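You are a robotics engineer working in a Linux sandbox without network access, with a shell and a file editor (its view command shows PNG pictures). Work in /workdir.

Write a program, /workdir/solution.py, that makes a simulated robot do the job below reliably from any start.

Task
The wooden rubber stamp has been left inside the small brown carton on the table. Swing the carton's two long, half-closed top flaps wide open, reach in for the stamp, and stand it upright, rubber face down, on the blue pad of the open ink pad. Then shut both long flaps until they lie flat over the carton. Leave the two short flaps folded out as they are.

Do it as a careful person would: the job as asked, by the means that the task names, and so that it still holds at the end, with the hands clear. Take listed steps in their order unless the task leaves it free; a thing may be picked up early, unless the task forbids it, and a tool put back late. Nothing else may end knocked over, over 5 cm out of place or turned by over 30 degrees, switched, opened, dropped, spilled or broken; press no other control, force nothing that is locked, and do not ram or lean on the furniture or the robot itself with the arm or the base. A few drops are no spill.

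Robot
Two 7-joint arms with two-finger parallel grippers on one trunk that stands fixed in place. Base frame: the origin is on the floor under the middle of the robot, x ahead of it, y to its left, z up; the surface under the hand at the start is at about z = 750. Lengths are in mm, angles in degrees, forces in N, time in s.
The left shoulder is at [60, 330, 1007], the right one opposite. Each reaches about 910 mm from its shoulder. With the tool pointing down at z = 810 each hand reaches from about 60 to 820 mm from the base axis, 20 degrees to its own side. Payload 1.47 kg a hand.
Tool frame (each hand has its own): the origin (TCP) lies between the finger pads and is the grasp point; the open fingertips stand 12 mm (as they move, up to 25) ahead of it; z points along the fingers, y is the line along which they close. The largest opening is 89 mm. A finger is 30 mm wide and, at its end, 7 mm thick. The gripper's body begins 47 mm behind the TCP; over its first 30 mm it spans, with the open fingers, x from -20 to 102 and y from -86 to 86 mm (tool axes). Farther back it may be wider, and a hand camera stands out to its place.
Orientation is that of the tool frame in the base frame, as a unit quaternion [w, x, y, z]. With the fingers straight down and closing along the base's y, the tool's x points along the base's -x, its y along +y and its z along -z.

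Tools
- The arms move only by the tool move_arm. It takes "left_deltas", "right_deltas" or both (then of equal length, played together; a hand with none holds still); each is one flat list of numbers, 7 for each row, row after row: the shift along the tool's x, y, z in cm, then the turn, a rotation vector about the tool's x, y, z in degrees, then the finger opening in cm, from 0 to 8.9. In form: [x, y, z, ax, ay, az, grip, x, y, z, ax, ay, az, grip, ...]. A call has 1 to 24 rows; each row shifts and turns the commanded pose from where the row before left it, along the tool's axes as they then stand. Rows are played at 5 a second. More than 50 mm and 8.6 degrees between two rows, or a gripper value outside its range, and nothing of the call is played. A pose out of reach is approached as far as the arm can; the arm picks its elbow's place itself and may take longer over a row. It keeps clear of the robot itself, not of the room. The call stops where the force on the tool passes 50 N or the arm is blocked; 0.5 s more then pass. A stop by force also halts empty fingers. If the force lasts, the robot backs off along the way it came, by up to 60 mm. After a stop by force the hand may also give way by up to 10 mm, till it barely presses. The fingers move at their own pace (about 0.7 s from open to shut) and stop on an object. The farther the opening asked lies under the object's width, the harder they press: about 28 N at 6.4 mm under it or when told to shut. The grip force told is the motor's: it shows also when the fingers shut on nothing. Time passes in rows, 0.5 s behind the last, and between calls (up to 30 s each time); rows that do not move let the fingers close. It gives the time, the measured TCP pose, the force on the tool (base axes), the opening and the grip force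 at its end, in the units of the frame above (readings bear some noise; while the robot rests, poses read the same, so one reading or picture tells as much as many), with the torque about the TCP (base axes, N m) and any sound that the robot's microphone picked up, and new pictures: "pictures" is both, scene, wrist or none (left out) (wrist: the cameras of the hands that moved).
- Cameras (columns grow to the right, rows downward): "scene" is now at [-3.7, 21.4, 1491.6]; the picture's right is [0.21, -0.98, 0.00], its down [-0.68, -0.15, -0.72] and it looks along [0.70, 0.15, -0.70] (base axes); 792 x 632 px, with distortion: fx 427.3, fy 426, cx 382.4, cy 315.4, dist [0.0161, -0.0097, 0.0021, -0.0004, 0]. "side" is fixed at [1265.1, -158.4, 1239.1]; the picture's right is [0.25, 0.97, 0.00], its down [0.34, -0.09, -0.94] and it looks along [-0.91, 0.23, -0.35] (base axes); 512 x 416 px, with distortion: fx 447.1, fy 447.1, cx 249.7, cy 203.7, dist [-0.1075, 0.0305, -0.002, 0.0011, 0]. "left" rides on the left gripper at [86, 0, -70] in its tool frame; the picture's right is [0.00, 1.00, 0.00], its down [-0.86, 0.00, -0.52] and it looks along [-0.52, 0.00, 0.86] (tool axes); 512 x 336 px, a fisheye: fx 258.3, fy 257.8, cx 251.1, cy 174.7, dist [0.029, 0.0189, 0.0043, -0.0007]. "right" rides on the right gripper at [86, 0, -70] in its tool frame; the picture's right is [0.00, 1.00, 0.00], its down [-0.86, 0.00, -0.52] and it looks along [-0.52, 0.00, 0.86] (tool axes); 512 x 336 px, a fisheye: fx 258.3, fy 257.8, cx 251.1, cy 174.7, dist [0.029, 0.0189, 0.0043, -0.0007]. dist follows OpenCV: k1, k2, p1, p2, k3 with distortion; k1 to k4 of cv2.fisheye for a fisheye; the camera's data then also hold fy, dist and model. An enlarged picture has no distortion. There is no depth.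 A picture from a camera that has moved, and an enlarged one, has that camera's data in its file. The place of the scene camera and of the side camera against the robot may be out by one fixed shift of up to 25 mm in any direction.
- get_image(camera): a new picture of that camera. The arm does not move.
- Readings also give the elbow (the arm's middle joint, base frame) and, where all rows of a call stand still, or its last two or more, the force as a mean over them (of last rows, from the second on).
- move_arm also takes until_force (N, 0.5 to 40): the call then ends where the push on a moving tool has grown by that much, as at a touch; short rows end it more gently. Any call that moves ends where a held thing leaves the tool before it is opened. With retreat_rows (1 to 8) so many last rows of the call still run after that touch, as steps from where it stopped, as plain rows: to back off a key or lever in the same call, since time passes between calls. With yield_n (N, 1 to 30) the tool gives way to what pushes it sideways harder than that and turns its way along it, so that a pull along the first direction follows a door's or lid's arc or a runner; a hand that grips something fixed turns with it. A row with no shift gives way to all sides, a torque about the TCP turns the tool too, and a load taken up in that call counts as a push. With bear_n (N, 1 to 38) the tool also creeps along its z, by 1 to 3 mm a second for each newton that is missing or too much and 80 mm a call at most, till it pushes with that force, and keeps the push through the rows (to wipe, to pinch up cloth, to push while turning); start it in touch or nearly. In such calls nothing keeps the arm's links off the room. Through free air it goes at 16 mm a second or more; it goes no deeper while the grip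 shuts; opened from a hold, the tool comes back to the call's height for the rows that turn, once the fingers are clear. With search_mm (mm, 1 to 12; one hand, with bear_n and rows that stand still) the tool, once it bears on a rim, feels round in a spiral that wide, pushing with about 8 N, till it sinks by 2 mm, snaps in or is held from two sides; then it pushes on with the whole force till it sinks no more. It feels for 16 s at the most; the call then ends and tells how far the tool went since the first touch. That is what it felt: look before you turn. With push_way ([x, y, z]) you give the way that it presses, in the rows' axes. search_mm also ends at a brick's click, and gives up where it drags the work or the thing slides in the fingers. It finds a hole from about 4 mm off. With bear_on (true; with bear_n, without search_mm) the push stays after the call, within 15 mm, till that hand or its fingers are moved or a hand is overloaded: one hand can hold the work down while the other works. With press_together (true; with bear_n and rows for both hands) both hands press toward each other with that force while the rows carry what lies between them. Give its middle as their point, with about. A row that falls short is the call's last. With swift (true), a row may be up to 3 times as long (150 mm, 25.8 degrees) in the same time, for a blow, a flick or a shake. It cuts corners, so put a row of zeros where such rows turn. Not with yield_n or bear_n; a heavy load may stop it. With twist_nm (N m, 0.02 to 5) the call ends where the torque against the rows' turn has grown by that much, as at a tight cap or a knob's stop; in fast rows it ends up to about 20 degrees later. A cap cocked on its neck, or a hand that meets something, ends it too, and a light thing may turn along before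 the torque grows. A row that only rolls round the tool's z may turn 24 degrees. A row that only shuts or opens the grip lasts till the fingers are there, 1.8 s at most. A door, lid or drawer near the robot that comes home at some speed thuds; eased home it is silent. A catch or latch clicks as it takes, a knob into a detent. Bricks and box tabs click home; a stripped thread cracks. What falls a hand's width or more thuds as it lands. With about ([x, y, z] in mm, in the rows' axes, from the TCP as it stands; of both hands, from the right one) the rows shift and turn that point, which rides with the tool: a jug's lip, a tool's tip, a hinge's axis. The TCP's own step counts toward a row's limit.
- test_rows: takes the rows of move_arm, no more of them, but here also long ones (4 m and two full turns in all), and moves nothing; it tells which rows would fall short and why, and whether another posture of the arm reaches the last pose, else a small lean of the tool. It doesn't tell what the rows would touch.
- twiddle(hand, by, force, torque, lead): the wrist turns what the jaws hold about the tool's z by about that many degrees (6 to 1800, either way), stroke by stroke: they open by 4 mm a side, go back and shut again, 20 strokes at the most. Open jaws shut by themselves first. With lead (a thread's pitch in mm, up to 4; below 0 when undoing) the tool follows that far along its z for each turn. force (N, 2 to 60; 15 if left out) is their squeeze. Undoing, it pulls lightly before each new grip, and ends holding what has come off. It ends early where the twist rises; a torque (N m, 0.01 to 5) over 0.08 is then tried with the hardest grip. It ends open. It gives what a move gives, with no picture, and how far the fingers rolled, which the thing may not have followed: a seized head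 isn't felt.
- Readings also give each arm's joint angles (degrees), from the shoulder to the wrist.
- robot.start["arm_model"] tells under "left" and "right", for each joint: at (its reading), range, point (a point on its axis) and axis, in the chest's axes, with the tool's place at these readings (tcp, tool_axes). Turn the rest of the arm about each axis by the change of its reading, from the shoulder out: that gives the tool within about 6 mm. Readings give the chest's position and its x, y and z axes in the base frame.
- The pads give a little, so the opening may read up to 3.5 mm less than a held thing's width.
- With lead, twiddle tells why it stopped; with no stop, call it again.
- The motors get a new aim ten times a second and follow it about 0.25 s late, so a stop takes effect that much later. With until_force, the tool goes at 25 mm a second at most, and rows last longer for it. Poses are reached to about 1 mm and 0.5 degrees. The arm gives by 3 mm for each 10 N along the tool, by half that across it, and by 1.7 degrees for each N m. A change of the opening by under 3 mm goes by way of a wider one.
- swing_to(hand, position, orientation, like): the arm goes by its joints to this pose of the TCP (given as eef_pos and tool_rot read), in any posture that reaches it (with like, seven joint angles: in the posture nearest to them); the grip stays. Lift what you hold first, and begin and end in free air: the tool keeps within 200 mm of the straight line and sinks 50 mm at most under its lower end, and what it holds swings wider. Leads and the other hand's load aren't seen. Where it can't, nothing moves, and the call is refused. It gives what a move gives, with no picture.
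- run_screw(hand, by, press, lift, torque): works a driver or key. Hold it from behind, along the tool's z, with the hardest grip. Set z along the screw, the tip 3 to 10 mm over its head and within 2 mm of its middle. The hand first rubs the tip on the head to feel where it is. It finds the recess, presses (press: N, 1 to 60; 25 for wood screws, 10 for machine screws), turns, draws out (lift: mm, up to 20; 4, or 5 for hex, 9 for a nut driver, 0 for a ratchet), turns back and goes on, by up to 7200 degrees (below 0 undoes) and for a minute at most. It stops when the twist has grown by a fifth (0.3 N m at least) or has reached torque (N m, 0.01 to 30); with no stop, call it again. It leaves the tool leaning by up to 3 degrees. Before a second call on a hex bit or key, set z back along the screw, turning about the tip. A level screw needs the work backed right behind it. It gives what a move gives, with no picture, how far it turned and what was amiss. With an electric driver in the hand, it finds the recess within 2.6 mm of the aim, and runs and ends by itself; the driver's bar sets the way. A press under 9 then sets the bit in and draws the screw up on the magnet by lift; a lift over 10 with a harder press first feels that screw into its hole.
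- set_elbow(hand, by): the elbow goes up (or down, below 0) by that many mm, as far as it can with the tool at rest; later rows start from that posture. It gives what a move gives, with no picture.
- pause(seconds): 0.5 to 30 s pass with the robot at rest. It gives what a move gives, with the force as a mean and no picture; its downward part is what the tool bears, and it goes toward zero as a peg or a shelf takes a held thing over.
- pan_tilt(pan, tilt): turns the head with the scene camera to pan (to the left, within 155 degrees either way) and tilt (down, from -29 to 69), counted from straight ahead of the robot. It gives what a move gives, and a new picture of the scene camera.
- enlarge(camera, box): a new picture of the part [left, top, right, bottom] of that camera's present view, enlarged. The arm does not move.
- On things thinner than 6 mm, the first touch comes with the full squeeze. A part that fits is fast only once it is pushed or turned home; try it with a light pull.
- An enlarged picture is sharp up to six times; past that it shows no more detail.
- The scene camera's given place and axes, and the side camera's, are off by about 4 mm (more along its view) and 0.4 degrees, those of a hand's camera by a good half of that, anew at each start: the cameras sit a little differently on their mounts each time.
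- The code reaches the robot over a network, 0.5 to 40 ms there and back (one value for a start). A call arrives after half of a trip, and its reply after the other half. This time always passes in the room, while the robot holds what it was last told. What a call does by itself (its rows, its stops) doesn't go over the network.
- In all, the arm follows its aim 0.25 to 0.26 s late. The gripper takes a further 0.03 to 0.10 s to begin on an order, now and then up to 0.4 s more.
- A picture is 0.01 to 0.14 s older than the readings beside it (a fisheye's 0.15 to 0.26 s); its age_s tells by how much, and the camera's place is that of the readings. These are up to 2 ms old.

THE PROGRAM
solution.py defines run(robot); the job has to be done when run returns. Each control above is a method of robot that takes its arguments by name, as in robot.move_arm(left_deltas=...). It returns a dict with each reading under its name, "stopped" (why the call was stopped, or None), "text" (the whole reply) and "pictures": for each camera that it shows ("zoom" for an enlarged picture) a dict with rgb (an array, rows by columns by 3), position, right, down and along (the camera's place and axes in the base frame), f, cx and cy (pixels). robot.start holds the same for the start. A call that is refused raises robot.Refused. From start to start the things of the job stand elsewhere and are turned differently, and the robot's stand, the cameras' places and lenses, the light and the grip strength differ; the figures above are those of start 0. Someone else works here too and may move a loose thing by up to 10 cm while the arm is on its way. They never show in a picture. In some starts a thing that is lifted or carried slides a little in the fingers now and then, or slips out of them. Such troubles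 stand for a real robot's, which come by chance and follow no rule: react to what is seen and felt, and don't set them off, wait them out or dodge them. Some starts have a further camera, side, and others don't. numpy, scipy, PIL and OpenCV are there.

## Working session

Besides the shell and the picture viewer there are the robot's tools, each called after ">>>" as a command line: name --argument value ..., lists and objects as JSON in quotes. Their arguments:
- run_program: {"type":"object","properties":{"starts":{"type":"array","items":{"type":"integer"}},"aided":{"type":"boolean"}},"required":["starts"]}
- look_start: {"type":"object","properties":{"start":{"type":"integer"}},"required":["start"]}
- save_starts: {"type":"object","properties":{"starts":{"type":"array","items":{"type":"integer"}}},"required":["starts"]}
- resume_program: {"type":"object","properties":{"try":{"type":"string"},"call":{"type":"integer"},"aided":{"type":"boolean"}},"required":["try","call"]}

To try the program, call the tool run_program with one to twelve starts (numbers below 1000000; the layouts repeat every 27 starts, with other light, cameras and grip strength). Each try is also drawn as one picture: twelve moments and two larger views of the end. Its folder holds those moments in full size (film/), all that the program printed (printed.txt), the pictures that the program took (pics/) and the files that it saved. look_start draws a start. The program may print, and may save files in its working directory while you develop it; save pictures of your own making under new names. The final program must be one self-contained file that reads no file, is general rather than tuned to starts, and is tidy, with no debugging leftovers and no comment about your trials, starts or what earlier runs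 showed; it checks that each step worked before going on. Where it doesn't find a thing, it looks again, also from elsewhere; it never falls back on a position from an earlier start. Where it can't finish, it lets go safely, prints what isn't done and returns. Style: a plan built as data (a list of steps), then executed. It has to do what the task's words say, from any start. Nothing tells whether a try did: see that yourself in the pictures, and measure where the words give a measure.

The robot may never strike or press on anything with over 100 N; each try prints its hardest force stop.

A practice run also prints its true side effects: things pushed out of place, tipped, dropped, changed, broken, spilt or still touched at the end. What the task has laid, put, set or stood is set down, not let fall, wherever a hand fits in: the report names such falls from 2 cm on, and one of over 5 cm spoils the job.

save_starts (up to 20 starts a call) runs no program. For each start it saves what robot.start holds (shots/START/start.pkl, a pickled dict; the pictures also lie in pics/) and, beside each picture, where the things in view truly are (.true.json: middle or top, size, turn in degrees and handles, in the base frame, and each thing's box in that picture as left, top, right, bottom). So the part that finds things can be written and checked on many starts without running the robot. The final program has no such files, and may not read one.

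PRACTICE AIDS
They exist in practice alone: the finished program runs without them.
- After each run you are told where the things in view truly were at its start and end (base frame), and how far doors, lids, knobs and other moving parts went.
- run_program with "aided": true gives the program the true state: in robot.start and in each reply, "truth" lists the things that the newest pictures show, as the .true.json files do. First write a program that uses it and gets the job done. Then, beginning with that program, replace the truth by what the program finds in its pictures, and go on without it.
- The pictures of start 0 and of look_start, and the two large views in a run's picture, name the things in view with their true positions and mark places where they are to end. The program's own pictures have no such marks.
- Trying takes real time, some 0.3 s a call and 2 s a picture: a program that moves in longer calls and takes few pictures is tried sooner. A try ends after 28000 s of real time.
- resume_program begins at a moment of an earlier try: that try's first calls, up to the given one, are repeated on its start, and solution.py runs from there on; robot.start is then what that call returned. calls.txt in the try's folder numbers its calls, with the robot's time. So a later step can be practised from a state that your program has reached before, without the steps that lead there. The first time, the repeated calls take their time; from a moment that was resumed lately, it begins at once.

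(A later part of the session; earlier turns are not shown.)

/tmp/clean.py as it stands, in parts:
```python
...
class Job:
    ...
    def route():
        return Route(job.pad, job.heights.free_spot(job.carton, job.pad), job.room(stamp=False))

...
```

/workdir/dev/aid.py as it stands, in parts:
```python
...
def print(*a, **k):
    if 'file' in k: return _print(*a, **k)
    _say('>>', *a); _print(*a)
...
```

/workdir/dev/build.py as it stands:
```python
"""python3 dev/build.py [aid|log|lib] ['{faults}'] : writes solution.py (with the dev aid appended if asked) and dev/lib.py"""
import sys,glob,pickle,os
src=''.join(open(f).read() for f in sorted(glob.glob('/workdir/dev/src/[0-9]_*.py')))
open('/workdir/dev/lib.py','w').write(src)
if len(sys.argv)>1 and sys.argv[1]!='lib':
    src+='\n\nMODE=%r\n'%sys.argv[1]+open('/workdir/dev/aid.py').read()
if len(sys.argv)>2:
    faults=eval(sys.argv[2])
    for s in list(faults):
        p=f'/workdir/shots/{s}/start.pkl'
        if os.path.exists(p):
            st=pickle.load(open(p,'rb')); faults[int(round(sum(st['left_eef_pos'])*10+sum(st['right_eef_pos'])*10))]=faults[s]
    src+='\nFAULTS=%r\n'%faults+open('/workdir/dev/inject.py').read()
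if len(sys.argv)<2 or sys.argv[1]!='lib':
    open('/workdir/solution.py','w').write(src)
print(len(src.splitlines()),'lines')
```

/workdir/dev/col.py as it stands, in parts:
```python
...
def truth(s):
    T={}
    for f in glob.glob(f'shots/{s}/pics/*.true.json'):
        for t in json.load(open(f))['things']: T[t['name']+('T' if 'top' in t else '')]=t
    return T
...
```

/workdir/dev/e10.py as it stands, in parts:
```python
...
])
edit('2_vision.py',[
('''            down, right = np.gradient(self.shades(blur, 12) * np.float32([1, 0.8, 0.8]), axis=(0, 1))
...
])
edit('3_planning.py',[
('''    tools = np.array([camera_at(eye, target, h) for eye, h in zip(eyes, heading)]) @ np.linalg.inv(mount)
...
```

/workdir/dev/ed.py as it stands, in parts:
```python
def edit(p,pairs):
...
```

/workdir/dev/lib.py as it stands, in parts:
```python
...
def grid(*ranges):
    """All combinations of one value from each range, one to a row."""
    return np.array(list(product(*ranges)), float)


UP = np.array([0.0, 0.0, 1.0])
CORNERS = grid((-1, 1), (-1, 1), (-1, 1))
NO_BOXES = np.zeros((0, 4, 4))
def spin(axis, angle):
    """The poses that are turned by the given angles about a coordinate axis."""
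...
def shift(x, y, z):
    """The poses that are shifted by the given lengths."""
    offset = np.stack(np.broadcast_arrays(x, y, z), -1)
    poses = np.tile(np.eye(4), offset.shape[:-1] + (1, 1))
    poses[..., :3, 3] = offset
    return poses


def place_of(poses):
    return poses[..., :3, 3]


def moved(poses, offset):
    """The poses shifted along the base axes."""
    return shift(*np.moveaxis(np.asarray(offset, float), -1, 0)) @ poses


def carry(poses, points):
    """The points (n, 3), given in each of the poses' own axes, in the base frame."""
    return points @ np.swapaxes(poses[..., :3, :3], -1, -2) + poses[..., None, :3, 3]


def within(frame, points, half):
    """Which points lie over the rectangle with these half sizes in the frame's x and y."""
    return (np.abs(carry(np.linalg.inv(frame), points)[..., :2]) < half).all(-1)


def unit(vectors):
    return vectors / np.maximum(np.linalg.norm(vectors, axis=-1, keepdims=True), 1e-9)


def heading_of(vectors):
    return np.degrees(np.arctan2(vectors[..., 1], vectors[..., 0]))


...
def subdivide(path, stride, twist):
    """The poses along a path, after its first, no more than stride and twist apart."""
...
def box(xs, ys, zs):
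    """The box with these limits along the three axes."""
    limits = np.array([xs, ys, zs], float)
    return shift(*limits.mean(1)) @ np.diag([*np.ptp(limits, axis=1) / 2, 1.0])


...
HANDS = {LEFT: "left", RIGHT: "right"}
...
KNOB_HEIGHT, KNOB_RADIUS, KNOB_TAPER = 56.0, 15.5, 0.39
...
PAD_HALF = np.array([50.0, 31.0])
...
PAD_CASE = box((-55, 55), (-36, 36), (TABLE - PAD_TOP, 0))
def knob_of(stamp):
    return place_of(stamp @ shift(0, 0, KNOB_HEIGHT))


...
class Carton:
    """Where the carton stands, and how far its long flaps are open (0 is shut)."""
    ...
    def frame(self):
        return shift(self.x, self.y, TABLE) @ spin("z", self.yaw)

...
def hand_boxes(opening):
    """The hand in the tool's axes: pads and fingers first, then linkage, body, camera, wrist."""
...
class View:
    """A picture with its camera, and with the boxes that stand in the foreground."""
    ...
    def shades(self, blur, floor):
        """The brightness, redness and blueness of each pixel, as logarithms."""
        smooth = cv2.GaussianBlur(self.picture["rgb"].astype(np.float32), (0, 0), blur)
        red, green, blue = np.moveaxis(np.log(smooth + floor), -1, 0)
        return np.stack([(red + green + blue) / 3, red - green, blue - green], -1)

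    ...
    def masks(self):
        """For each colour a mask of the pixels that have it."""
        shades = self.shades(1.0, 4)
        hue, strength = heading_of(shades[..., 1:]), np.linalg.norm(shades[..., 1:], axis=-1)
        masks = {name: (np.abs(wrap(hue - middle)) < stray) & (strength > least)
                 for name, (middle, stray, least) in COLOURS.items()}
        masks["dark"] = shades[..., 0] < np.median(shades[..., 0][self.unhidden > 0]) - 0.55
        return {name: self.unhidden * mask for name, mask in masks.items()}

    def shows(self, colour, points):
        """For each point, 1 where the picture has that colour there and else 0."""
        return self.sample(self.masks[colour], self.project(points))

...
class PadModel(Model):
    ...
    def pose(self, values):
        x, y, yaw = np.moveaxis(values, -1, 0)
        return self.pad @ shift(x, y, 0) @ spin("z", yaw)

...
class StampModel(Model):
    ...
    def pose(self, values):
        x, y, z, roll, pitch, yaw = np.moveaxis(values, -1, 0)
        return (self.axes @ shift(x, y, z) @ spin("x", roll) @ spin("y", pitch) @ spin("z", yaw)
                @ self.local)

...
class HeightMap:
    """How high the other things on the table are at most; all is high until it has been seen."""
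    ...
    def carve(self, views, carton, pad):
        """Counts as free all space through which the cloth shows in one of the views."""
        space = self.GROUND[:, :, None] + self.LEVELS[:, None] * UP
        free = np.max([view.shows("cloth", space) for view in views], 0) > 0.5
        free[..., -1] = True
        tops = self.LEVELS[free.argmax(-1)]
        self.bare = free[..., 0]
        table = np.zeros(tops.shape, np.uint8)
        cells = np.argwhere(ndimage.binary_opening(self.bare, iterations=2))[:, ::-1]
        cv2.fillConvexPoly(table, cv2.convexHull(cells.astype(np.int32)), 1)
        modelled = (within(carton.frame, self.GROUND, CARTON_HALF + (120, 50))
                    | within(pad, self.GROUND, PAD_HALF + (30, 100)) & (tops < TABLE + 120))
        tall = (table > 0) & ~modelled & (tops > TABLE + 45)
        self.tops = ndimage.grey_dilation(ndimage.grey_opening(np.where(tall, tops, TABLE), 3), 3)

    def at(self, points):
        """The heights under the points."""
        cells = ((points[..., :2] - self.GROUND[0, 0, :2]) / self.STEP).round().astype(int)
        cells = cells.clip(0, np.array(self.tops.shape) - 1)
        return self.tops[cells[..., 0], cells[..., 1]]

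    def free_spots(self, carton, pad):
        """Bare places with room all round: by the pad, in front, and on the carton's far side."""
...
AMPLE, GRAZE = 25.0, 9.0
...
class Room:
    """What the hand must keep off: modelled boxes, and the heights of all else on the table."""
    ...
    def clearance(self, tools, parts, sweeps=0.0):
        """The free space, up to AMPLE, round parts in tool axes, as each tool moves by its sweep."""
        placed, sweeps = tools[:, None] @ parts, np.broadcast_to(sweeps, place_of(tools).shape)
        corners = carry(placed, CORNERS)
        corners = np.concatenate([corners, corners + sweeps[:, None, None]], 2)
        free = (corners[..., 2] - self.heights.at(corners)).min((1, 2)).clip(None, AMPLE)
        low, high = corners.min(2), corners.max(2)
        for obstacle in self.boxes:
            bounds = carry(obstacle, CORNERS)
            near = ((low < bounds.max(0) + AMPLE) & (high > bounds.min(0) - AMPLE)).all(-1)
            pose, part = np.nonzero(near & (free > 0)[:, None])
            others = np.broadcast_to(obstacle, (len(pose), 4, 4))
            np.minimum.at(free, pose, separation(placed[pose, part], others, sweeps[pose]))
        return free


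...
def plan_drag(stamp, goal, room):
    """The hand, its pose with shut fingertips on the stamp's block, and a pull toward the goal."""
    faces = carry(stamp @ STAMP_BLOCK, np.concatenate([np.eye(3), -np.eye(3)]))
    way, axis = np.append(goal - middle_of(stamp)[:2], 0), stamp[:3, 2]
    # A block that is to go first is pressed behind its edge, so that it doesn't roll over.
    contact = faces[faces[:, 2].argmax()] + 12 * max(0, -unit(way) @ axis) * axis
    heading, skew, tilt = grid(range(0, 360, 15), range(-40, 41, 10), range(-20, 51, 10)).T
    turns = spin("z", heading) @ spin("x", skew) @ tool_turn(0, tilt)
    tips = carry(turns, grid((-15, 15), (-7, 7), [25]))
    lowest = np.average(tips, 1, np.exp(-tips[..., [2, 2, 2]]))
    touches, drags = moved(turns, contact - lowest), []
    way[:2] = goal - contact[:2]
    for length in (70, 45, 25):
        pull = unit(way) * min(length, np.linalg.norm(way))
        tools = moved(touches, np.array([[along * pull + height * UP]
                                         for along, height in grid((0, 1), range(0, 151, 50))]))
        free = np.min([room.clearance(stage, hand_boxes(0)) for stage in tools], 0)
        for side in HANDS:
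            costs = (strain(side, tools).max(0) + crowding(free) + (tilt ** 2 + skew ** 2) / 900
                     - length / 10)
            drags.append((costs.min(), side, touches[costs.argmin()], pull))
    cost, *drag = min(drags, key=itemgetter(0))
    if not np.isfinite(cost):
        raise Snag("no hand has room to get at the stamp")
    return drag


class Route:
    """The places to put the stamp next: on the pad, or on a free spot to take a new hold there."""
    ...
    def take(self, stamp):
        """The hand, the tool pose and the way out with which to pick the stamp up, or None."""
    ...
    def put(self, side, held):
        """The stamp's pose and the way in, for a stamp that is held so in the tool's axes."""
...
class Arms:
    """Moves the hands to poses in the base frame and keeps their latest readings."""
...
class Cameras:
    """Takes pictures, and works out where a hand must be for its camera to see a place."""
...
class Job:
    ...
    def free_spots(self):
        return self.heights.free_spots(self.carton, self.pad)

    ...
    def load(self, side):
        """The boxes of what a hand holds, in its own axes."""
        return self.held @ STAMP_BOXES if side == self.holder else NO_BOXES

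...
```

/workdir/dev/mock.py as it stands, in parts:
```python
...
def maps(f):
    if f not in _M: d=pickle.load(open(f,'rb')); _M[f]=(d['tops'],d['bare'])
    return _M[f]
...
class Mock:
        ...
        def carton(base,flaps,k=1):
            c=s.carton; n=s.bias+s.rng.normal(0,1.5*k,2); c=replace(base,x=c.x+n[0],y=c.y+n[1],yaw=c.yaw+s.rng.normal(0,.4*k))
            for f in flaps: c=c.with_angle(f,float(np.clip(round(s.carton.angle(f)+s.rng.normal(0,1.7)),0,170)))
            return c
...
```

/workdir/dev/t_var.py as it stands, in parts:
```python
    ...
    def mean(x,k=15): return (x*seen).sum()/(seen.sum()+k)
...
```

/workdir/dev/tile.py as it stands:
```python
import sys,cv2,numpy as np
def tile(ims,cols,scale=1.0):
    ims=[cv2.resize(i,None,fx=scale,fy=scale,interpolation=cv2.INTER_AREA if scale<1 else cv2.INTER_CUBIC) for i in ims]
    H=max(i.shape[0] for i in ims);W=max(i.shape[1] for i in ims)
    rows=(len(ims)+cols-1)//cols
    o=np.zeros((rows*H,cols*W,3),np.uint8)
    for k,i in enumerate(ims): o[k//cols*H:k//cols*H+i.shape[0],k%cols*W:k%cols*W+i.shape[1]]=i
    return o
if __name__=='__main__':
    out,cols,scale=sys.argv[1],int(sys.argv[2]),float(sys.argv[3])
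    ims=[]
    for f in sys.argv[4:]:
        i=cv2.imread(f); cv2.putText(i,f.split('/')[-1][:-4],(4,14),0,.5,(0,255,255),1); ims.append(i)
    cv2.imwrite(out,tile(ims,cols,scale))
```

View /workdir/dev/t.png

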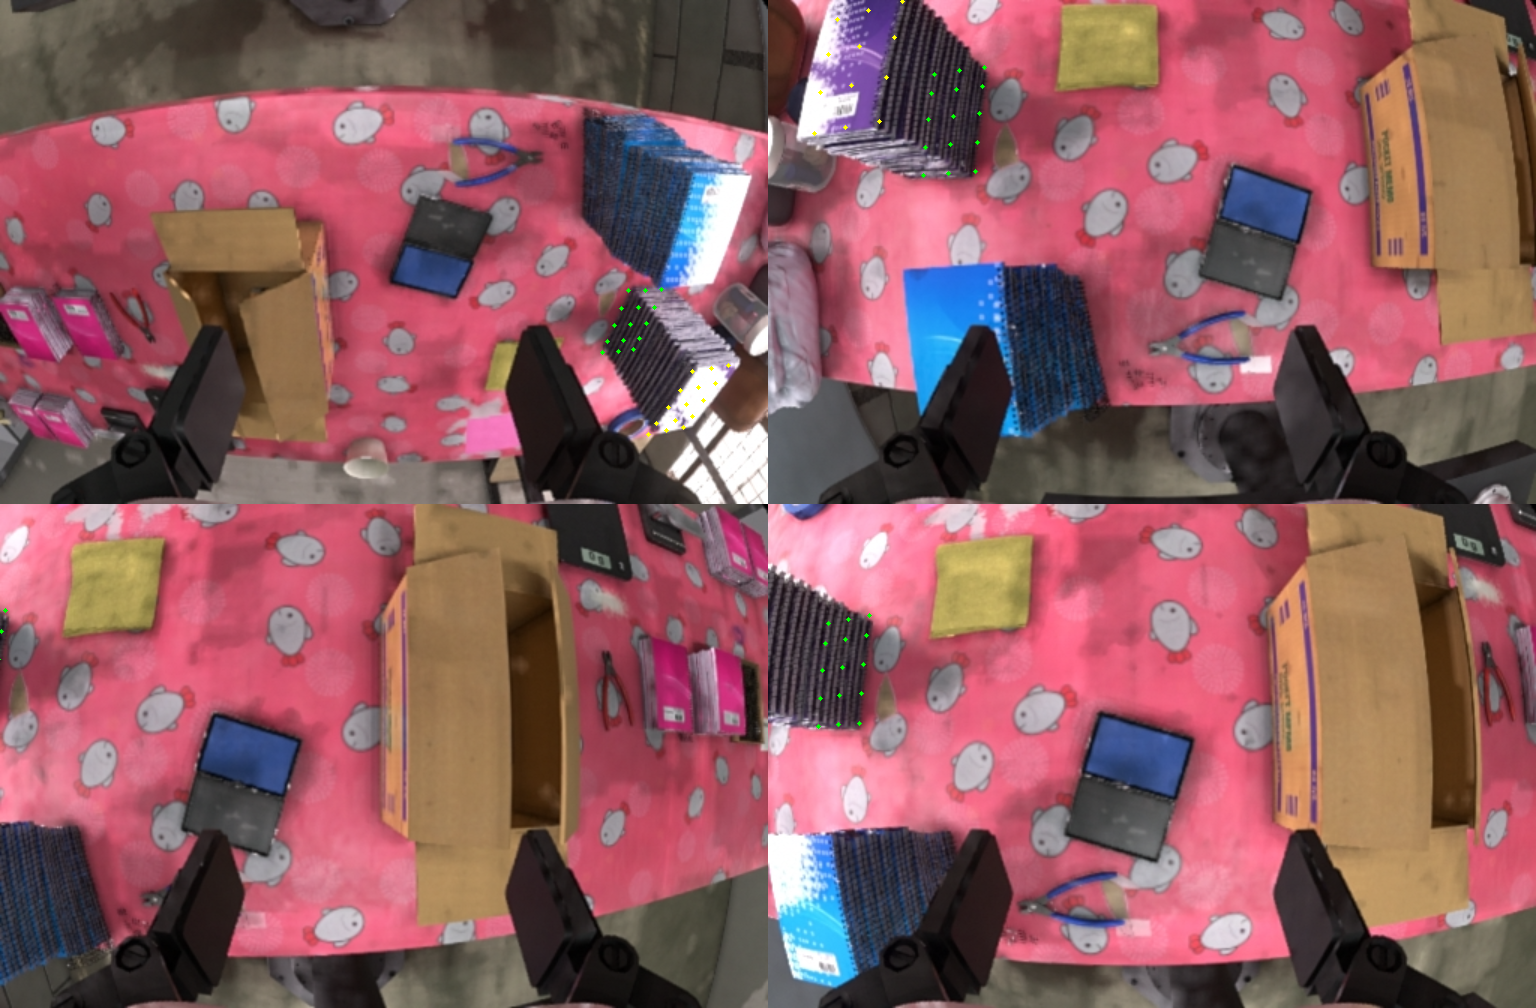

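```bash
cd /workdir; export OMP_NUM_THREADS=1 OPENBLAS_NUM_THREADS=1; python3 - <<'E'
import json,glob,sys
sys.path.insert(0,'dev')
from replay import *
ims=[]
for f in ['000_left','000_right','004_left','016_left']:
    f='runs/027_start1087/pics/'+f+'.png'
    j=json.load(open(f[:-4]+'.json')); rgb=cv2.imread(f)[...,::-1].copy()
    j=j.get('camera',j); p={**j,'rgb':rgb}
    v=View(p,NO_BOXES); im=rgb[...,::-1].copy(); im[v.masks['cloth']>0]=(0,255,0)
    pts=grid(range(660,800,10),range(530,610,10),range(750,950,10))
    print(f,(v.shows('cloth',pts)>.5).mean())
    ims.append(cv2.resize(im,None,fx=1.5,fy=1.5,interpolation=0))
cv2.imwrite('dev/t.png',tile(ims,2))
E
```

```text
runs/027_start1087/pics/000_left.png 0.011607142857142858
runs/027_start1087/pics/000_right.png 0.10357142857142858
runs/027_start1087/pics/004_left.png 0.003125
runs/027_start1087/pics/016_left.png 0.011160714285714286
```

View /workdir/dev/t.png

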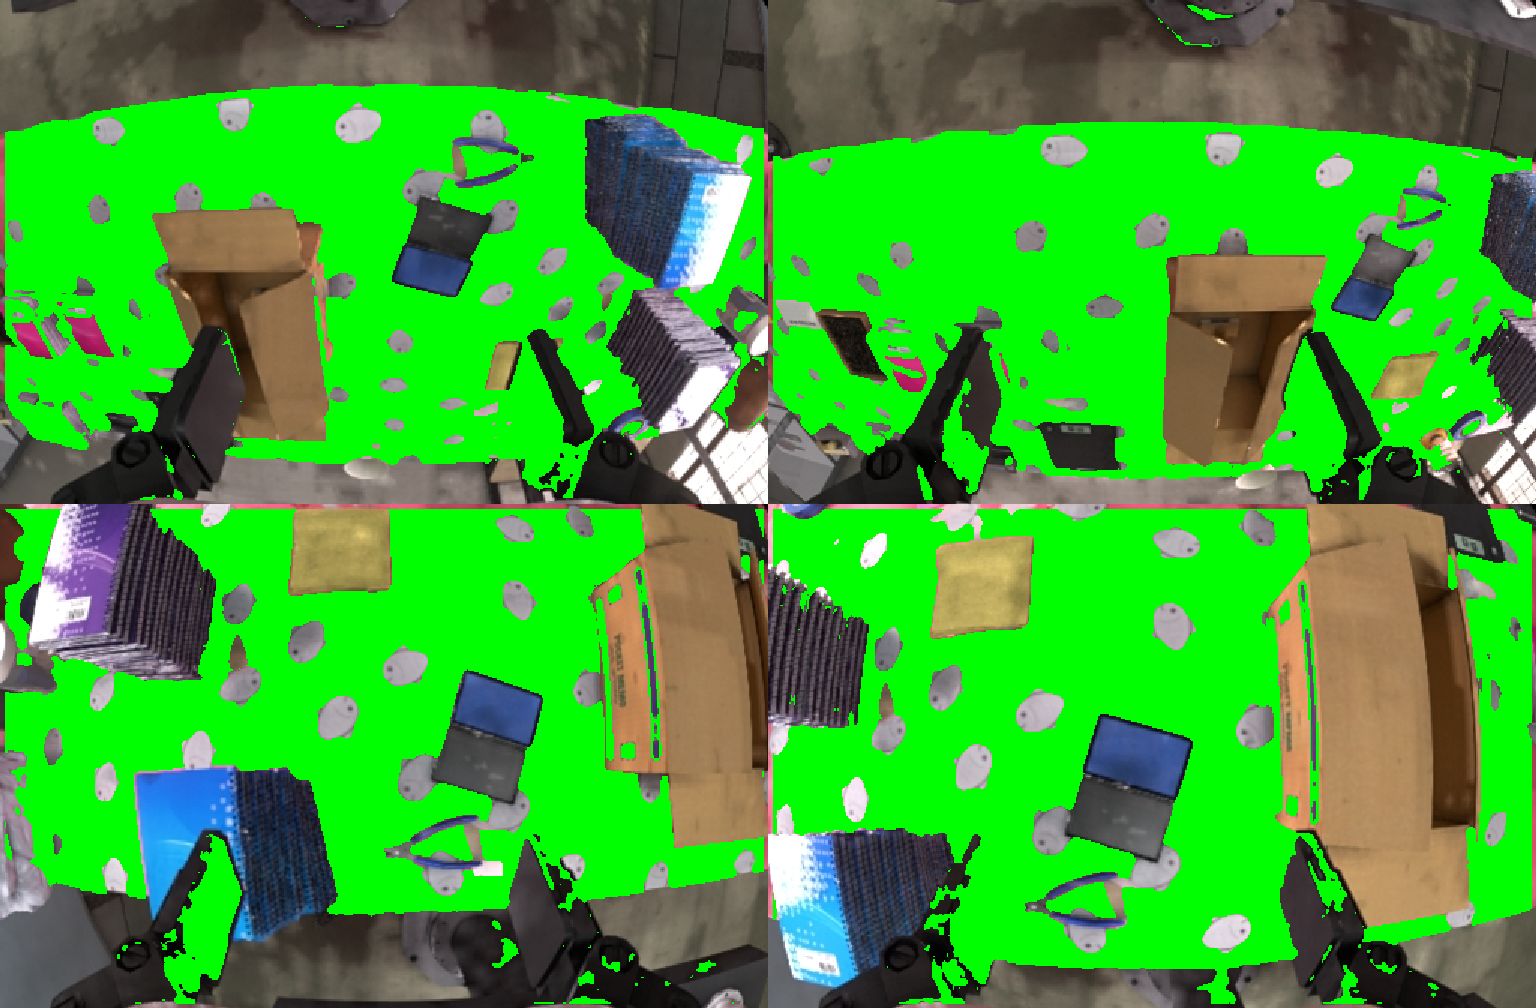

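```bash
cd /workdir; pkill -f dev/mock.py; grep -vc " ok" /tmp/mk/plain.txt; grep -c . /tmp/mk/plain.txt; cat dev/t_routes.py; cat dev/aid.py | head -120; cat dev/ed.py
```

```text
0
90
import sys,importlib
from t_start import *
import lib as L
if sys.argv[1]=='old': import lib_old as L
def desc(t):
    a=t[:3,2]; return 'h%d t%d%s'%(heading_of(t[:3,0]+a),np.degrees(np.arccos(-a[2])),'' if t[2,0]>=0 else 'b')
def free(room,tool,way,stamp):
    P=subdivide([tool,*way],3,5); S=moved(stamp,place_of(P)-place_of(tool))
    return '%.0f/%.0f'%(room.clearance(P,hand_boxes(48)).min(),room.clearance(S[16:],STAMP_BOXES).min())
for s in list(map(int,sys.argv[2:])):
    cams,carton,pad=load(s)
    views=[v for k,v in cams.first.items() if k!='side']
    hm=HeightMap(); hm.carve(views,carton,pad); carton=replace(carton,left=167,right=167)
    hm.tops=np.where(within(shift(451,440,0),hm.GROUND,(95,95)),920,np.where(within(shift(724,575,0),hm.GROUND,(110,110)),960,TABLE))
    room=L.Room(np.concatenate([carton.boxes,[pad@PAD_CASE]]),hm)
    t=time.time(); route=L.Route(pad,hm.free_spots(carton,pad),room); stamp=carton.frame@shift(0,0,4)@spin("z",-90); out=[]
    for k in range(4):
        side,tool,way=route.take(stamp); out.append('take %s %s w%d %s'%(HANDS[side][0],desc(tool),np.linalg.norm(way[0,:2,3]-tool[:2,3])>5,free(room,tool,way,stamp)))
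        held=np.linalg.inv(tool)@stamp; stamp,way=route.put(side,held); tool=moved(stamp,4*UP)@np.linalg.inv(held)
        out.append('put %s w%d %s'%(desc(tool),np.linalg.norm(way[0,:2,3]-tool[:2,3])>5,free(room,tool,way,moved(stamp,4*UP))))
        if stamp[2,3]>760 and stamp[2,2]>.9 and within(pad,place_of(stamp)[None],PAD_HALF).all(): break
    print(s,'pad',(pad[:2,3]-carton.values[:2]).round(),'%d'%heading_of(pad[:3,0]),'%.0fs'%(time.time()-t),' | '.join(out),flush=True)
# ---- development aid (never part of the final program)
import pickle, time, traceback
np.set_printoptions(precision=1, suppress=True, linewidth=250)
_LOG = open('log.txt', 'w'); _EV = []; _T = {}; _S = {'n': 0, 'clock': 0, 'moves': []}
def _say(*a): print(*a, file=_LOG, flush=True)
def _note(d):
    for t in d.get('truth') or []:
        _T[t['name'] + ('T' if 'top' in t else '')] = dict(t, n=_S['n'])
    if 'clock' in d: _S['clock'] = d['clock']
    if 'left_eef_pos' in d: _S['last'] = d
def _tcarton():
    if 'small carton back flap' not in _T or 'small carton front flap' not in _T: return None
    b, f = _T['small carton back flap'], _T['small carton front flap']
    k = b if b['n'] >= f['n'] else f; s = 1 if k is b else -1
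    ax = np.array(k['axis']); yaw = wrap(heading_of(ax), 180)
    c = np.array(k['pivot']) - s * 90 * spin('z', yaw)[:3, 1]
    return Carton(c[0], c[1], yaw, b['now'], f['now'])
def _tpad():
    if 'ink padT' not in _T: return None
    return shift(*_T['ink padT']['top']) @ spin('z', _T['ink padT']['yaw'])
def _tstamp():
    t = _T.get('rubber stamp')
    if not t: return None
    k = np.array(t['handles'][0]); z = unit(k - np.array(t['centre']))
    if t.get('tilt', 0) < 1: z = UP
    x = spin('z', t['yaw'])[:3, 0]; x = unit(x - (x @ z) * z)
    p = shift(*(k - KNOB_HEIGHT * z)); p[:3, :3] = np.column_stack([x, np.cross(z, x), z]); return p
def _desc(t):
    a = t[:3, 2]; return '%s h%d t%d' % (t[:3, 3].round().astype(int), heading_of(t[:3, 0] + a), np.degrees(np.arccos(-a[2].clip(-1, 1))))
class _Proxy:
    def __init__(s, r): s._r = r; s.start = r.start; s.Refused = r.Refused; _note(r.start)
    def __getattr__(s, name):
        def call(**kw):
            before = {k: v for k, v in _T.items()}
            try: d = getattr(s._r, name)(**kw)
            except s._r.Refused as e: _say('  REFUSED', name, e); raise
            _S['n'] += 1; _note(d)
            if name == 'test_rows':
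                if 'short' in d['text']: _say('  test:', d['text'][:200])
            elif 'left_eef_pos' in d:
                h = kw.get('hand') or ('left' if 'left_deltas' in kw else 'right')
                w, x, y, z = d[h + '_tool_rot']; p = shift(*d[h + '_eef_pos']); p[:3, :3] = Rotation.from_quat([x, y, z, w]).as_matrix()
                extra = ''
                st = _T.get('rubber stamp')
                if st and st['n'] == _S['n'] and np.linalg.norm(np.array(st['handles'][0]) - p[:3, 3]) < 30:
                    l = np.linalg.inv(p) @ _tstamp(); extra = ' knob%s ax%s tilt %s' % (knob_of(l), (l[:3, 2] * 100).round(), st.get('tilt'))
                snd = [l for l in d['text'].splitlines() if 'sound' in l or 'heard' in l]
                _say(' ', _S['n'], '%.0fs' % d['clock'], name[:5], h[0], _desc(p), 'w%.1f' % d[h + '_gripper_width'], 'F%.1f' % np.linalg.norm(d[h + '_ft_force']),
                     'J', np.round(d[h + '_joint angles']).astype(int), 'e%d' % d[h + '_elbow'][2], (d['stopped'] or '')[:90] + extra, *snd)
            for k in ('rubber stamp', 'ink padT', 'small carton back flap'):
                key = {'rubber stamp': 'centre', 'ink padT': 'top'}.get(k, 'pivot')
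                if k in before and np.linalg.norm(np.subtract(before[k][key], _T[k][key])) > 4 and not (k == 'rubber stamp' and _S.get('job') and _S['job'].holder):
                    _say('  MOVED', k, before[k][key], _T[k][key], _T[k].get('yaw'), _T[k].get('tilt'), 'since', before[k]['n'])
            return d
        return call
def _plain(a):
    if isinstance(a, View):
        pic = dict(a.picture); pic['rgb'] = cv2.imencode('.png', pic['rgb'])[1]
        return {'view': pic, 'fg': a.foreground}
    if isinstance(a, Carton): return {'carton': a.values}
    if isinstance(a, (list, tuple)): return [_plain(x) for x in a]
    return a
def _perr(r, t):
    if r is None or t is None: return 'None' if r is None else 'no truth'
    o = min((difference(t, r @ spin('z', a)) for a in (0, 180)), key=lambda e: np.linalg.norm(e[1]))
    return '%s %s' % o
def _wrap(name, truth):
    real = globals()[name]
    def f(*a):
        t0 = time.process_time(); r = r0 = real(*a); t = truth(); dt = time.process_time() - t0
        q = ''
        if name == 'find_stamp': q, r = 'q%.2f' % r0[0], r0[1]
        _EV.append({'fn': name, 'n': _S['n'], 'args': _plain(a), 'result': _plain(r), 'truth': _plain(t), 'raw': dict(_T)})
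        if name == 'fit_carton': err = (r and t and r.values - t.values, t and t.values) if t else r and r.values
        else: err = _perr(r, t) if t is not None else (None if r is None else _desc(r))
        _say(' ', name, len(_EV) - 1, 'err', err, q, '%.1fs' % dt)
        return r0
    globals()[name] = f
_wrap('fit_carton', _tcarton); _wrap('fit_pad', _tpad); _wrap('find_stamp', _tstamp); _wrap('track_stamp', _tstamp); _wrap('fit_held_stamp', _tstamp)
_print = print
def print(*a, **k):
    if 'file' in k: return _print(*a, **k)
    _say('>>', *a); _print(*a)
_carry_out, _run = carry_out, run
def carry_out(step, job, **a):
    _S['job'] = job; _say('==', step.goal); return _carry_out(step, job, **a)
def run(robot):
    try: _run(_Proxy(robot))
    except Exception:
        _say(traceback.format_exc()); _print(traceback.format_exc()[-600:])
    finally:
        job = _S.get('job')
        pickle.dump({'ev': _EV, 'tops': job and job.heights.tops, 'bare': job and job.heights.bare}, open('ev.pkl', 'wb'))
        c = _tcarton(); _say('END', _S['clock'], c and c.values, _T.get('rubber stamp'), _T.get('ink padT'), 'cpu %.0f' % time.process_time(), 'rss', __import__('resource').getrusage(0).ru_maxrss >> 10)
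def edit(p,pairs):
    p='/workdir/dev/src/'+p if '/' not in p else p
    s=open(p).read()
    for a,b in pairs:
        if isinstance(a,tuple):
            i=s.index(a[0]); j=s.index(a[1],i) if a[1] else len(s)
            s=s[:i]+b+s[j:]
        else:
            assert s.count(a)==1,(s.count(a),a)
            s=s.replace(a,b)
    open(p,'w').write(s)
```

```bash
cd /workdir; export OMP_NUM_THREADS=1 OPENBLAS_NUM_THREADS=1; cp -r dev/src dev/src_029; cat > dev/t_carve.py <<'E'
from replay import *
import json,re,os
from col import truth
def load_views(run,layout):
    start=pickle.load(open(f'shots/{layout}/start.pkl','rb'))
    class R: pass
    r=R(); r.start=start; a=Arms(r); mounts=Cameras(r,a).mounts
    fs=sorted(glob.glob(run+'/pics/*_left.png')+glob.glob(run+'/pics/*_right.png'))[:7]
    views=[]
    for f in fs:
        j=json.load(open(f[:-4]+'.json')); j=j.get('camera',j); p={**j,'rgb':cv2.imread(f)[...,::-1].copy()}
        views.append(View(p,NO_BOXES))
    sides=[1 if 'left' in os.path.basename(f) else -1 for f in fs]
    hands=[v.pose@np.linalg.inv(mounts[s])@hand_boxes(89) for v,s in zip(views,sides)]
    out=[]
    for k,v in enumerate(views):
        other=k^1 if k<6 else (5 if sides[5]!=sides[6] else 4)
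        out.append(View(v.picture,np.concatenate([hands[k],hands[other]])))
    return out
if __name__=='__main__':
  for run in sorted(glob.glob('runs/02[6-9]*')):
    if not os.path.exists(run+'/ev.pkl'): continue
    L=int(re.findall(r'start(\d+)',run)[0])%27; T=truth(L)
    c=T['rubber stamp']['centre']; carton=Carton(c[0],c[1],0,42,42); p=T['ink padT']; pad=shift(*p['top'])@spin('z',p['yaw'])
    dx,dy=c[0]-650,c[1]+90
    blue=grid(np.arange(385,527,10)+dx,np.arange(412,514,10)+dy,[0]); purple=grid(np.arange(655,797,10)+dx,np.arange(528,626,10)+dy,[0])
    row=[]
    for size in (1,3,5,7):
        views=load_views(run,L)
        for v in views: v.masks['cloth']=ndimage.grey_opening(v.masks['cloth'],size)
        hm=HeightMap(); hm.carve(views,carton,pad)
        near=within(carton.frame@shift(0,80,0),hm.GROUND,(260,340))
        row.append('%3d%% %3d%% n%4d bare%4d spots%d'%(100*(hm.at(blue)>=900).mean(),100*(hm.at(purple)>=930).mean(),((hm.tops>750)&near).sum(),hm.bare.sum(),len(hm.free_spots(carton,pad))))
    print('%2d'%L,' | '.join(row),flush=True)
E
python3 dev/t_carve.py
```

```text
21  80% 100% n  49 bare7737 spots3 |  80% 100% n  49 bare7675 spots3 |  87% 100% n  53 bare7590 spots3 |  87% 100% n  55 bare7475 spots3
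 3  88%  91% n  39 bare7708 spots3 |  88%  98% n  43 bare7689 spots3 |  89%  99% n  45 bare7651 spots3 |  89%  99% n  46 bare7598 spots3
 9  84%  27% n  58 bare8203 spots3 |  84%  77% n  58 bare8165 spots3 |  84%  92% n  62 bare8111 spots3 |  84%  96% n  62 bare8051 spots3
15  90%  26% n  45 bare7502 spots3 |  90%  68% n  45 bare7422 spots3 |  93%  95% n  45 bare7335 spots3 |  93% 100% n  45 bare7227 spots3
16  78%   0% n  50 bare7341 spots3 |  78%   4% n  54 bare7268 spots3 |  80%  20% n  55 bare7170 spots3 |  80%  30% n  55 bare6995 spots3
21  80% 100% n  52 bare7757 spots3 |  80% 100% n  54 bare7726 spots3 |  87% 100% n  54 bare7686 spots3 |  87% 100% n  54 bare7585 spots3
 0  73%   0% n  40 bare8088 spots3 |  73%   0% n  43 bare8012 spots3 |  73%   0% n  44 bare7902 spots3 |  76%   2% n  44 bare7790 spots3
 1  66%  93% n  51 bare8263 spots3 |  73%  93% n  51 bare8244 spots3 |  78%  94% n  53 bare8150 spots3 |  78%  97% n  54 bare8080 spots3
 2  97%  99% n  49 bare7532 spots3 |  97% 100% n  49 bare7476 spots3 |  97% 100% n  50 bare7401 spots3 | 100% 100% n  54 bare7274 spots3
 4  93% 100% n  47 bare7377 spots3 |  93% 100% n  47 bare7297 spots3 |  93% 100% n  47 bare7188 spots3 |  93% 100% n  47 bare7057 spots3
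 5  93% 100% n  45 bare7881 spots3 |  93% 100% n  45 bare7823 spots3 |  93% 100% n  45 bare7735 spots3 |  93% 100% n  45 bare7562 spots3
 6  84%   0% n  50 bare7899 spots3 |  84%  37% n  50 bare7826 spots3 |  89%  92% n  50 bare7735 spots3 |  89%  94% n  50 bare7645 spots3
 7  84%  20% n  42 bare7637 spots3 |  84%  34% n  46 bare7580 spots3 |  84%  54% n  49 bare7447 spots3 |  87%  66% n  49 bare7326 spots3
 8  88%  79% n   0 bare7739 spots3 |  88%  87% n   0 bare7669 spots3 |  88%  95% n   0 bare7548 spots3 |  88%  95% n   0 bare7397 spots3
10  72%   0% n  53 bare8822 spots3 |  72%   0% n  53 bare8768 spots3 |  72%  12% n  53 bare8688 spots3 |  72%  62% n  54 bare8525 spots3
11  86%  56% n   0 bare8378 spots3 |  86%  92% n   0 bare8319 spots3 |  86%  94% n   0 bare8236 spots3 |  86%  95% n   0 bare8135 spots3
12  93%  98% n  50 bare7585 spots3 |  93%  98% n  52 bare7502 spots3 |  93%  98% n  52 bare7377 spots3 |  93%  98% n  52 bare7211 spots3
13  59%  76% n  30 bare8076 spots3 |  73%  90% n  30 bare8057 spots3 |  83%  90% n  30 bare7941 spots3 |  83%  95% n  32 bare7866 spots3
14  88% 100% n  49 bare7695 spots3 |  93% 100% n  49 bare7643 spots3 |  93% 100% n  49 bare7574 spots3 |  93% 100% n  49 bare7463 spots3
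17  93%  90% n  40 bare7698 spots3 |  93%  90% n  40 bare7672 spots3 |  93%  94% n  40 bare7602 spots3 |  93%  95% n  40 bare7495 spots3
18  86% 100% n  41 bare7447 spots3 |  86% 100% n  41 bare7387 spots3 |  86% 100% n  41 bare7274 spots3 |  86% 100% n  41 bare7213 spots3
19  93%  98% n  40 bare7572 spots3 |  93%  98% n  40 bare7477 spots3 |  93%  98% n  40 bare7366 spots3 |  93% 100% n  40 bare7269 spots3
20  86%  32% n   5 bare8099 spots3 |  86%  90% n   5 bare8050 spots3 |  86%  98% n   5 bare7972 spots3 |  86%  98% n   5 bare7885 spots3
22  86% 100% n  50 bare8030 spots3 |  86% 100% n  50 bare7991 spots3 |  86% 100% n  51 bare7900 spots3 |  86% 100% n  51 bare7804 spots3
23  93%  98% n  54 bare7693 spots3 |  93%  98% n  54 bare7675 spots3 |  93%  98% n  56 bare7599 spots3 |  93%  98% n  56 bare7535 spots3
24  86%  41% n  36 bare8415 spots3 |  86%  60% n  36 bare8376 spots3 |  86%  72% n  36 bare8269 spots3 |  86%  78% n  37 bare8172 spots3
25  81%   9% n  42 bare8125 spots3 |  85%  32% n  42 bare8040 spots3 |  86%  41% n  42 bare7931 spots3 |  86%  66% n  42 bare7819 spots3
26  87%  90% n  40 bare7618 spots3 |  87%  90% n  40 bare7507 spots3 |  87%  94% n  44 bare7353 spots3 |  87%  95% n  45 bare7247 spots3
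```

```bash
cd /workdir; export OMP_NUM_THREADS=1 OPENBLAS_NUM_THREADS=1; python3 - <<'E'
s=open('dev/t_carve.py').read()
s=s.replace("for size in (1,3,5,7):","for size in (1,3,5):").replace("grey_opening(v.masks['cloth'],size)","grey_opening(v.masks['cloth']*(1-v.masks['dark']),size)")
open('dev/t_carve.py','w').write(s)
E
python3 dev/t_carve.py
```

```text
21  87% 100% n  49 bare7566 spots3 |  87% 100% n  49 bare7505 spots3 |  87% 100% n  53 bare7405 spots3
 3  88% 100% n  39 bare7574 spots3 |  88% 100% n  43 bare7553 spots3 |  89% 100% n  45 bare7506 spots3
 9  84%  98% n  58 bare7890 spots3 |  84% 100% n  58 bare7832 spots3 |  84% 100% n  62 bare7753 spots3
15  93% 100% n  45 bare7229 spots3 |  93% 100% n  45 bare7168 spots3 |  93% 100% n  45 bare7083 spots3
16  80%  65% n  50 bare6939 spots3 |  80%  99% n  54 bare6860 spots3 |  87% 100% n  55 bare6760 spots3
21  82% 100% n  56 bare7493 spots3 |  87% 100% n  58 bare7453 spots3 |  87% 100% n  58 bare7405 spots3
 0  83% 100% n  40 bare7706 spots3 |  84% 100% n  44 bare7638 spots3 |  84% 100% n  45 bare7537 spots3
 1  78% 100% n  51 bare7936 spots3 |  78% 100% n  51 bare7880 spots3 |  78% 100% n  58 bare7755 spots3
 2  97% 100% n  49 bare7374 spots3 |  97% 100% n  49 bare7306 spots3 |  97% 100% n  50 bare7203 spots3
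 4  93% 100% n  47 bare7264 spots3 |  93% 100% n  47 bare7170 spots3 |  93% 100% n  47 bare7050 spots3
 5  93% 100% n  45 bare7684 spots3 |  93% 100% n  45 bare7588 spots3 |  93% 100% n  45 bare7491 spots3
 6  88%  93% n  50 bare7592 spots3 |  89%  97% n  50 bare7535 spots3 |  89% 100% n  50 bare7456 spots3
 7  92%  86% n  46 bare7416 spots3 |  92%  98% n  46 bare7354 spots3 |  93%  98% n  50 bare7237 spots3
 8  89% 100% n   0 bare7499 spots3 |  89% 100% n   0 bare7409 spots3 |  89% 100% n   0 bare7265 spots3
10  68%  92% n  61 bare8440 spots3 |  68%  93% n  61 bare8372 spots3 |  72% 100% n  61 bare8311 spots3
11  86% 100% n   0 bare8108 spots3 |  86% 100% n   0 bare8030 spots3 |  86% 100% n   0 bare7930 spots3
12  93% 100% n  50 bare7454 spots3 |  93% 100% n  57 bare7339 spots3 |  93% 100% n  57 bare7172 spots3
13  88% 100% n  30 bare7712 spots3 |  93% 100% n  30 bare7657 spots3 |  93% 100% n  30 bare7561 spots3
14  93% 100% n  49 bare7434 spots3 |  93% 100% n  49 bare7352 spots3 |  93% 100% n  49 bare7257 spots3
17  93% 100% n  40 bare7424 spots3 |  93% 100% n  40 bare7355 spots3 |  93% 100% n  40 bare7293 spots3
18  91% 100% n  41 bare7161 spots3 |  91% 100% n  41 bare7069 spots3 |  91% 100% n  41 bare6975 spots3
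19  93% 100% n  40 bare7422 spots3 |  93% 100% n  40 bare7318 spots3 |  93% 100% n  40 bare7206 spots3
20  86%  99% n   5 bare7842 spots3 |  86% 100% n   5 bare7784 spots3 |  86% 100% n   5 bare7684 spots3
22  86% 100% n  50 bare7743 spots3 |  91% 100% n  50 bare7661 spots3 |  91% 100% n  51 bare7562 spots3
23  93%  99% n  61 bare7398 spots3 |  93% 100% n  61 bare7308 spots3 |  93% 100% n  63 bare7248 spots3
24  86%  98% n  36 bare8118 spots3 |  86%  98% n  36 bare8068 spots3 |  86%  98% n  37 bare7987 spots3
25  86% 100% n  42 bare7725 spots3 |  86% 100% n  42 bare7658 spots3 |  86% 100% n  42 bare7552 spots3
26  87%  99% n  40 bare7467 spots3 |  87%  99% n  40 bare7342 spots3 |  87%  99% n  44 bare7179 spots3
```

```bash
cd /workdir; export OMP_NUM_THREADS=1 OPENBLAS_NUM_THREADS=1; cp dev/lib.py dev/lib_old.py; python3 - <<'E'
import sys; sys.path.insert(0,'dev')
from ed import edit
edit('2_vision.py',[
('''        masks["dark"] = shades[..., 0] < np.median(shades[..., 0][self.unhidden > 0]) - 0.55
''','''        masks["dark"] = shades[..., 0] < np.median(shades[..., 0][self.unhidden > 0]) - 0.55
        masks["lit cloth"] = ndimage.binary_opening(masks["cloth"] & ~masks["dark"], np.ones((3, 3)))
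'''),
('''view.shows("cloth", space) for view''','''view.shows("lit cloth", space) for view'''),
])
edit('3_planning.py',[
('''        corners = carry(placed, CORNERS)
        corners = np.concatenate([corners, corners + sweeps[:, None, None]], 2)
        free = (corners[..., 2] - self.heights.at(corners)).min((1, 2)).clip(None, AMPLE)
        low, high = corners.min(2), corners.max(2)
''','''        points = carry(placed, grid(*[(-1, 0, 1)] * 3))
        points = np.concatenate([points, points + sweeps[:, None, None]], 2)
        free = (points[..., 2] - self.heights.at(points)).min((1, 2)).clip(None, AMPLE)
        low, high = points.min(2), points.max(2)
'''),
('''    contact = faces[faces[:, 2].argmax()] + 12 * max(0, -unit(way) @ axis) * axis
''','''    contact = faces[faces[:, 2].argmax()] + 12 * max(0, -unit(way) @ axis) * axis
    if axis @ UP > 0.9:
        contact = knob_of(stamp) + KNOB_RADIUS * UP
'''),
])
E
python3 dev/build.py lib
cat > dev/t_maps.py <<'E'
from t_carve import *
import lib_old
out={}
for run in sorted(glob.glob('runs/02[6-9]*')):
    if not os.path.exists(run+'/ev.pkl'): continue
    L=int(re.findall(r'start(\d+)',run)[0])%27; T=truth(L)
    c=T['rubber stamp']['centre']; carton=Carton(c[0],c[1],0,42,42); p=T['ink padT']; pad=shift(*p['top'])@spin('z',p['yaw'])
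    hm=HeightMap(); hm.carve(load_views(run,L),carton,pad); d=pickle.load(open(run+'/ev.pkl','rb'))
    out[L]=dict(new=(hm.tops,hm.bare),old=(d['tops'],d['bare']),carton=carton.values,pad=pad)
pickle.dump(out,open('dev/maps.pkl','wb'))
E
python3 dev/t_maps.py
cat > dev/t_routes2.py <<'E'
import sys,pickle,time
sys.path.insert(0,'/workdir/dev')
import lib,lib_old
from lib import *
M=pickle.load(open('dev/maps.pkl','rb'))
def desc(t):
    a=t[:3,2]; return 'h%d t%d%s'%(heading_of(t[:3,0]+a),np.degrees(np.arccos(-a[2])),'' if t[2,0]>=0 else 'b')
for s in list(map(int,sys.argv[2:])) or sorted(M):
  for var in sys.argv[1].split(','):
    L=lib_old if var=='old' else lib
    carton,pad=Carton(*M[s]['carton'][:3],167,167),M[s]['pad']; hm=L.HeightMap(); hm.tops,hm.bare=M[s]['old' if var=='old' else 'new']
    if var=='fat': hm.tops=ndimage.grey_dilation(hm.tops,3)
    dx,dy=carton.x-650,carton.y+90
    stacks=np.array([box((368+dx,531+dx),(390+dy,515+dy),(750,912)),box((649+dx,800+dx),(520+dy,630+dy),(750,951))])
    flat=L.HeightMap(); flat.tops=np.zeros_like(flat.tops); lib.AMPLE=99; far=lib.Room(stacks,flat)
    def free(tool,way):
        lib.AMPLE=99; r=far.clearance(subdivide([tool,*way],10,5),hand_boxes(48)).min(); lib.AMPLE=25.; return '%.0f'%r
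    lib.AMPLE=25.
    room=L.Room(np.concatenate([carton.boxes,[pad@PAD_CASE]]),hm)
    t=time.time(); route=L.Route(pad,hm.free_spots(carton,pad),room); stamp=carton.frame@shift(0,0,4)@spin("z",-90); out=[]
    for k in range(4):
        side,tool,way=route.take(stamp); out.append('take %s %s w%d %s'%(HANDS[side][0],desc(tool),np.linalg.norm(way[0,:2,3]-tool[:2,3])>5,free(tool,way)))
        held=np.linalg.inv(tool)@stamp; stamp,way=route.put(side,held); tool=moved(stamp,4*UP)@np.linalg.inv(held)
        out.append('put %s %s w%d %s'%(stamp[:2,3].round().astype(int),desc(tool),np.linalg.norm(way[0,:2,3]-tool[:2,3])>5,free(tool,way)))
        if stamp[2,3]>760 and stamp[2,2]>.9 and within(pad,place_of(stamp)[None],PAD_HALF).all(): break
    print(s,var,'%.0fs'%(time.time()-t),' | '.join(out),flush=True)
E
(python3 dev/t_routes2.py old,new,fat $(seq 0 13) > /tmp/r1.txt &  python3 dev/t_routes2.py old,new,fat $(seq 14 26) > /tmp/r2.txt; wait); cat /tmp/r1.txt /tmp/r2.txt | awk '{k=$0; sub(/^[0-9]+ [a-z]+ [0-9]+s /,"",k); if (k!=p) print; p=k}'
```

```text
1782 lines
Still running in the background as job /tmp/bash_jobs.1000/7f00b5c1b720 (pid 17059).
```

```bash
cat /tmp/bash_jobs.1000/7f00b5c1b720/stdout /tmp/bash_jobs.1000/7f00b5c1b720/stderr; grep -E "^(7|9) " /tmp/r1.txt | cut -c1-20
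```

```text
1782 lines
0 old 8s take l h0 t29 w0 99 | put [663 356] h-79 t29 w0 29
1 old 6s take l h0 t29 w0 99 | put [680 250] h-28 t29 w0 99
2 old 9s take l h0 t14 w0 99 | put [511 247] h-27 t15 w0 64
3 old 33s take l h-90 t14 w0 99 | put [736 177] h-74 t15 w1 99
4 old 8s take l h0 t29 w0 99 | put [623 218] h7 t29 w0 99
5 old 7s take l h0 t29 w0 99 | put [612 367] h51 t29 w0 39
6 old 6s take l h0 t29 w0 99 | put [682 198] h-89 t29 w0 96
7 old 7s take l h0 t29 w0 99 | put [602 154] h-27 t29 w0 99
8 old 5s take l h0 t29 w0 99 | put [708 381] h0 t29 w0 64
9 old 30s take l h0 t29 w0 99 | put [560 270] h44 t29 w0 99 | take l h-15 t50 w0 71 | put [742 135] h-88 t50 w1 83
9 new 66s take l h0 t29 w0 99 | put [560 270] h44 t29 w0 99 | take l h-5 t50 w0 90 | put [742 135] h-78 t50 w1 83
10 old 5s take l h0 t29 w0 99 | put [741 229] h35 t29 w0 99
11 old 8s take l h0 t29 w0 99 | put [637 339] h-33 t29 w0 50
12 old 8s take l h0 t29 w0 99 | put [581 238] h-71 t29 w0 92
13 old 7s take l h0 t29 w0 99 | put [662 301] h0 t29 w0 38
14 old 8s take l h0 t29 w0 99 | put [576 206] h66 t29 w0 99
15 old 34s take l h0 t29 w0 99 | put [590 220] h44 t29 w0 99 | take l h-45 t40 w0 29 | put [633  96] h-85 t40 w1 60
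15 new 71s take l h0 t29 w0 99 | put [590 220] h-45 t29 w0 55 | take l h35 t40 w0 99 | put [633  96] h-95 t40 w1 74
16 old 34s take l h0 t29 w0 99 | put [590 260] h0 t29 w0 57 | take l h19 t50 w0 71 | put [585  77] h-89 t50 w1 36
17 old 5s take l h0 t29 w0 99 | put [639 144] h-81 t29 w0 99
18 old 6s take l h0 t29 w0 99 | put [475 106] h-32 t29 w0 99
19 old 5s take l h0 t29 w0 99 | put [601 321] h117 t29 w0 32
20 old 4s take l h-60 t14 w0 99 | put [773 171] h0 t15 w1 99
21 old 3s take l h-90 t14 w0 99 | put [682 162] h-86 t15 w1 99
22 old 7s take l h0 t29 w0 99 | put [556 187] h-92 t29 w0 87
23 old 8s take l h0 t29 w0 99 | put [606 274] h73 t29 w0 86
24 old 10s take l h0 t29 w0 99 | put [484 165] h-9 t29 w0 94
25 old 7s take r h0 t29 w0 99 | put [424 100] h-3 t29 w0 99
26 old 5s take l h0 t29 w0 99 | put [658 192] h-73 t29 w0 99
7 old 7s take l h0 t
7 new 14s take l h0 
7 fat 12s take l h0 
9 old 30s take l h0 
9 new 66s take l h0 
9 fat 75s take l h0 
```

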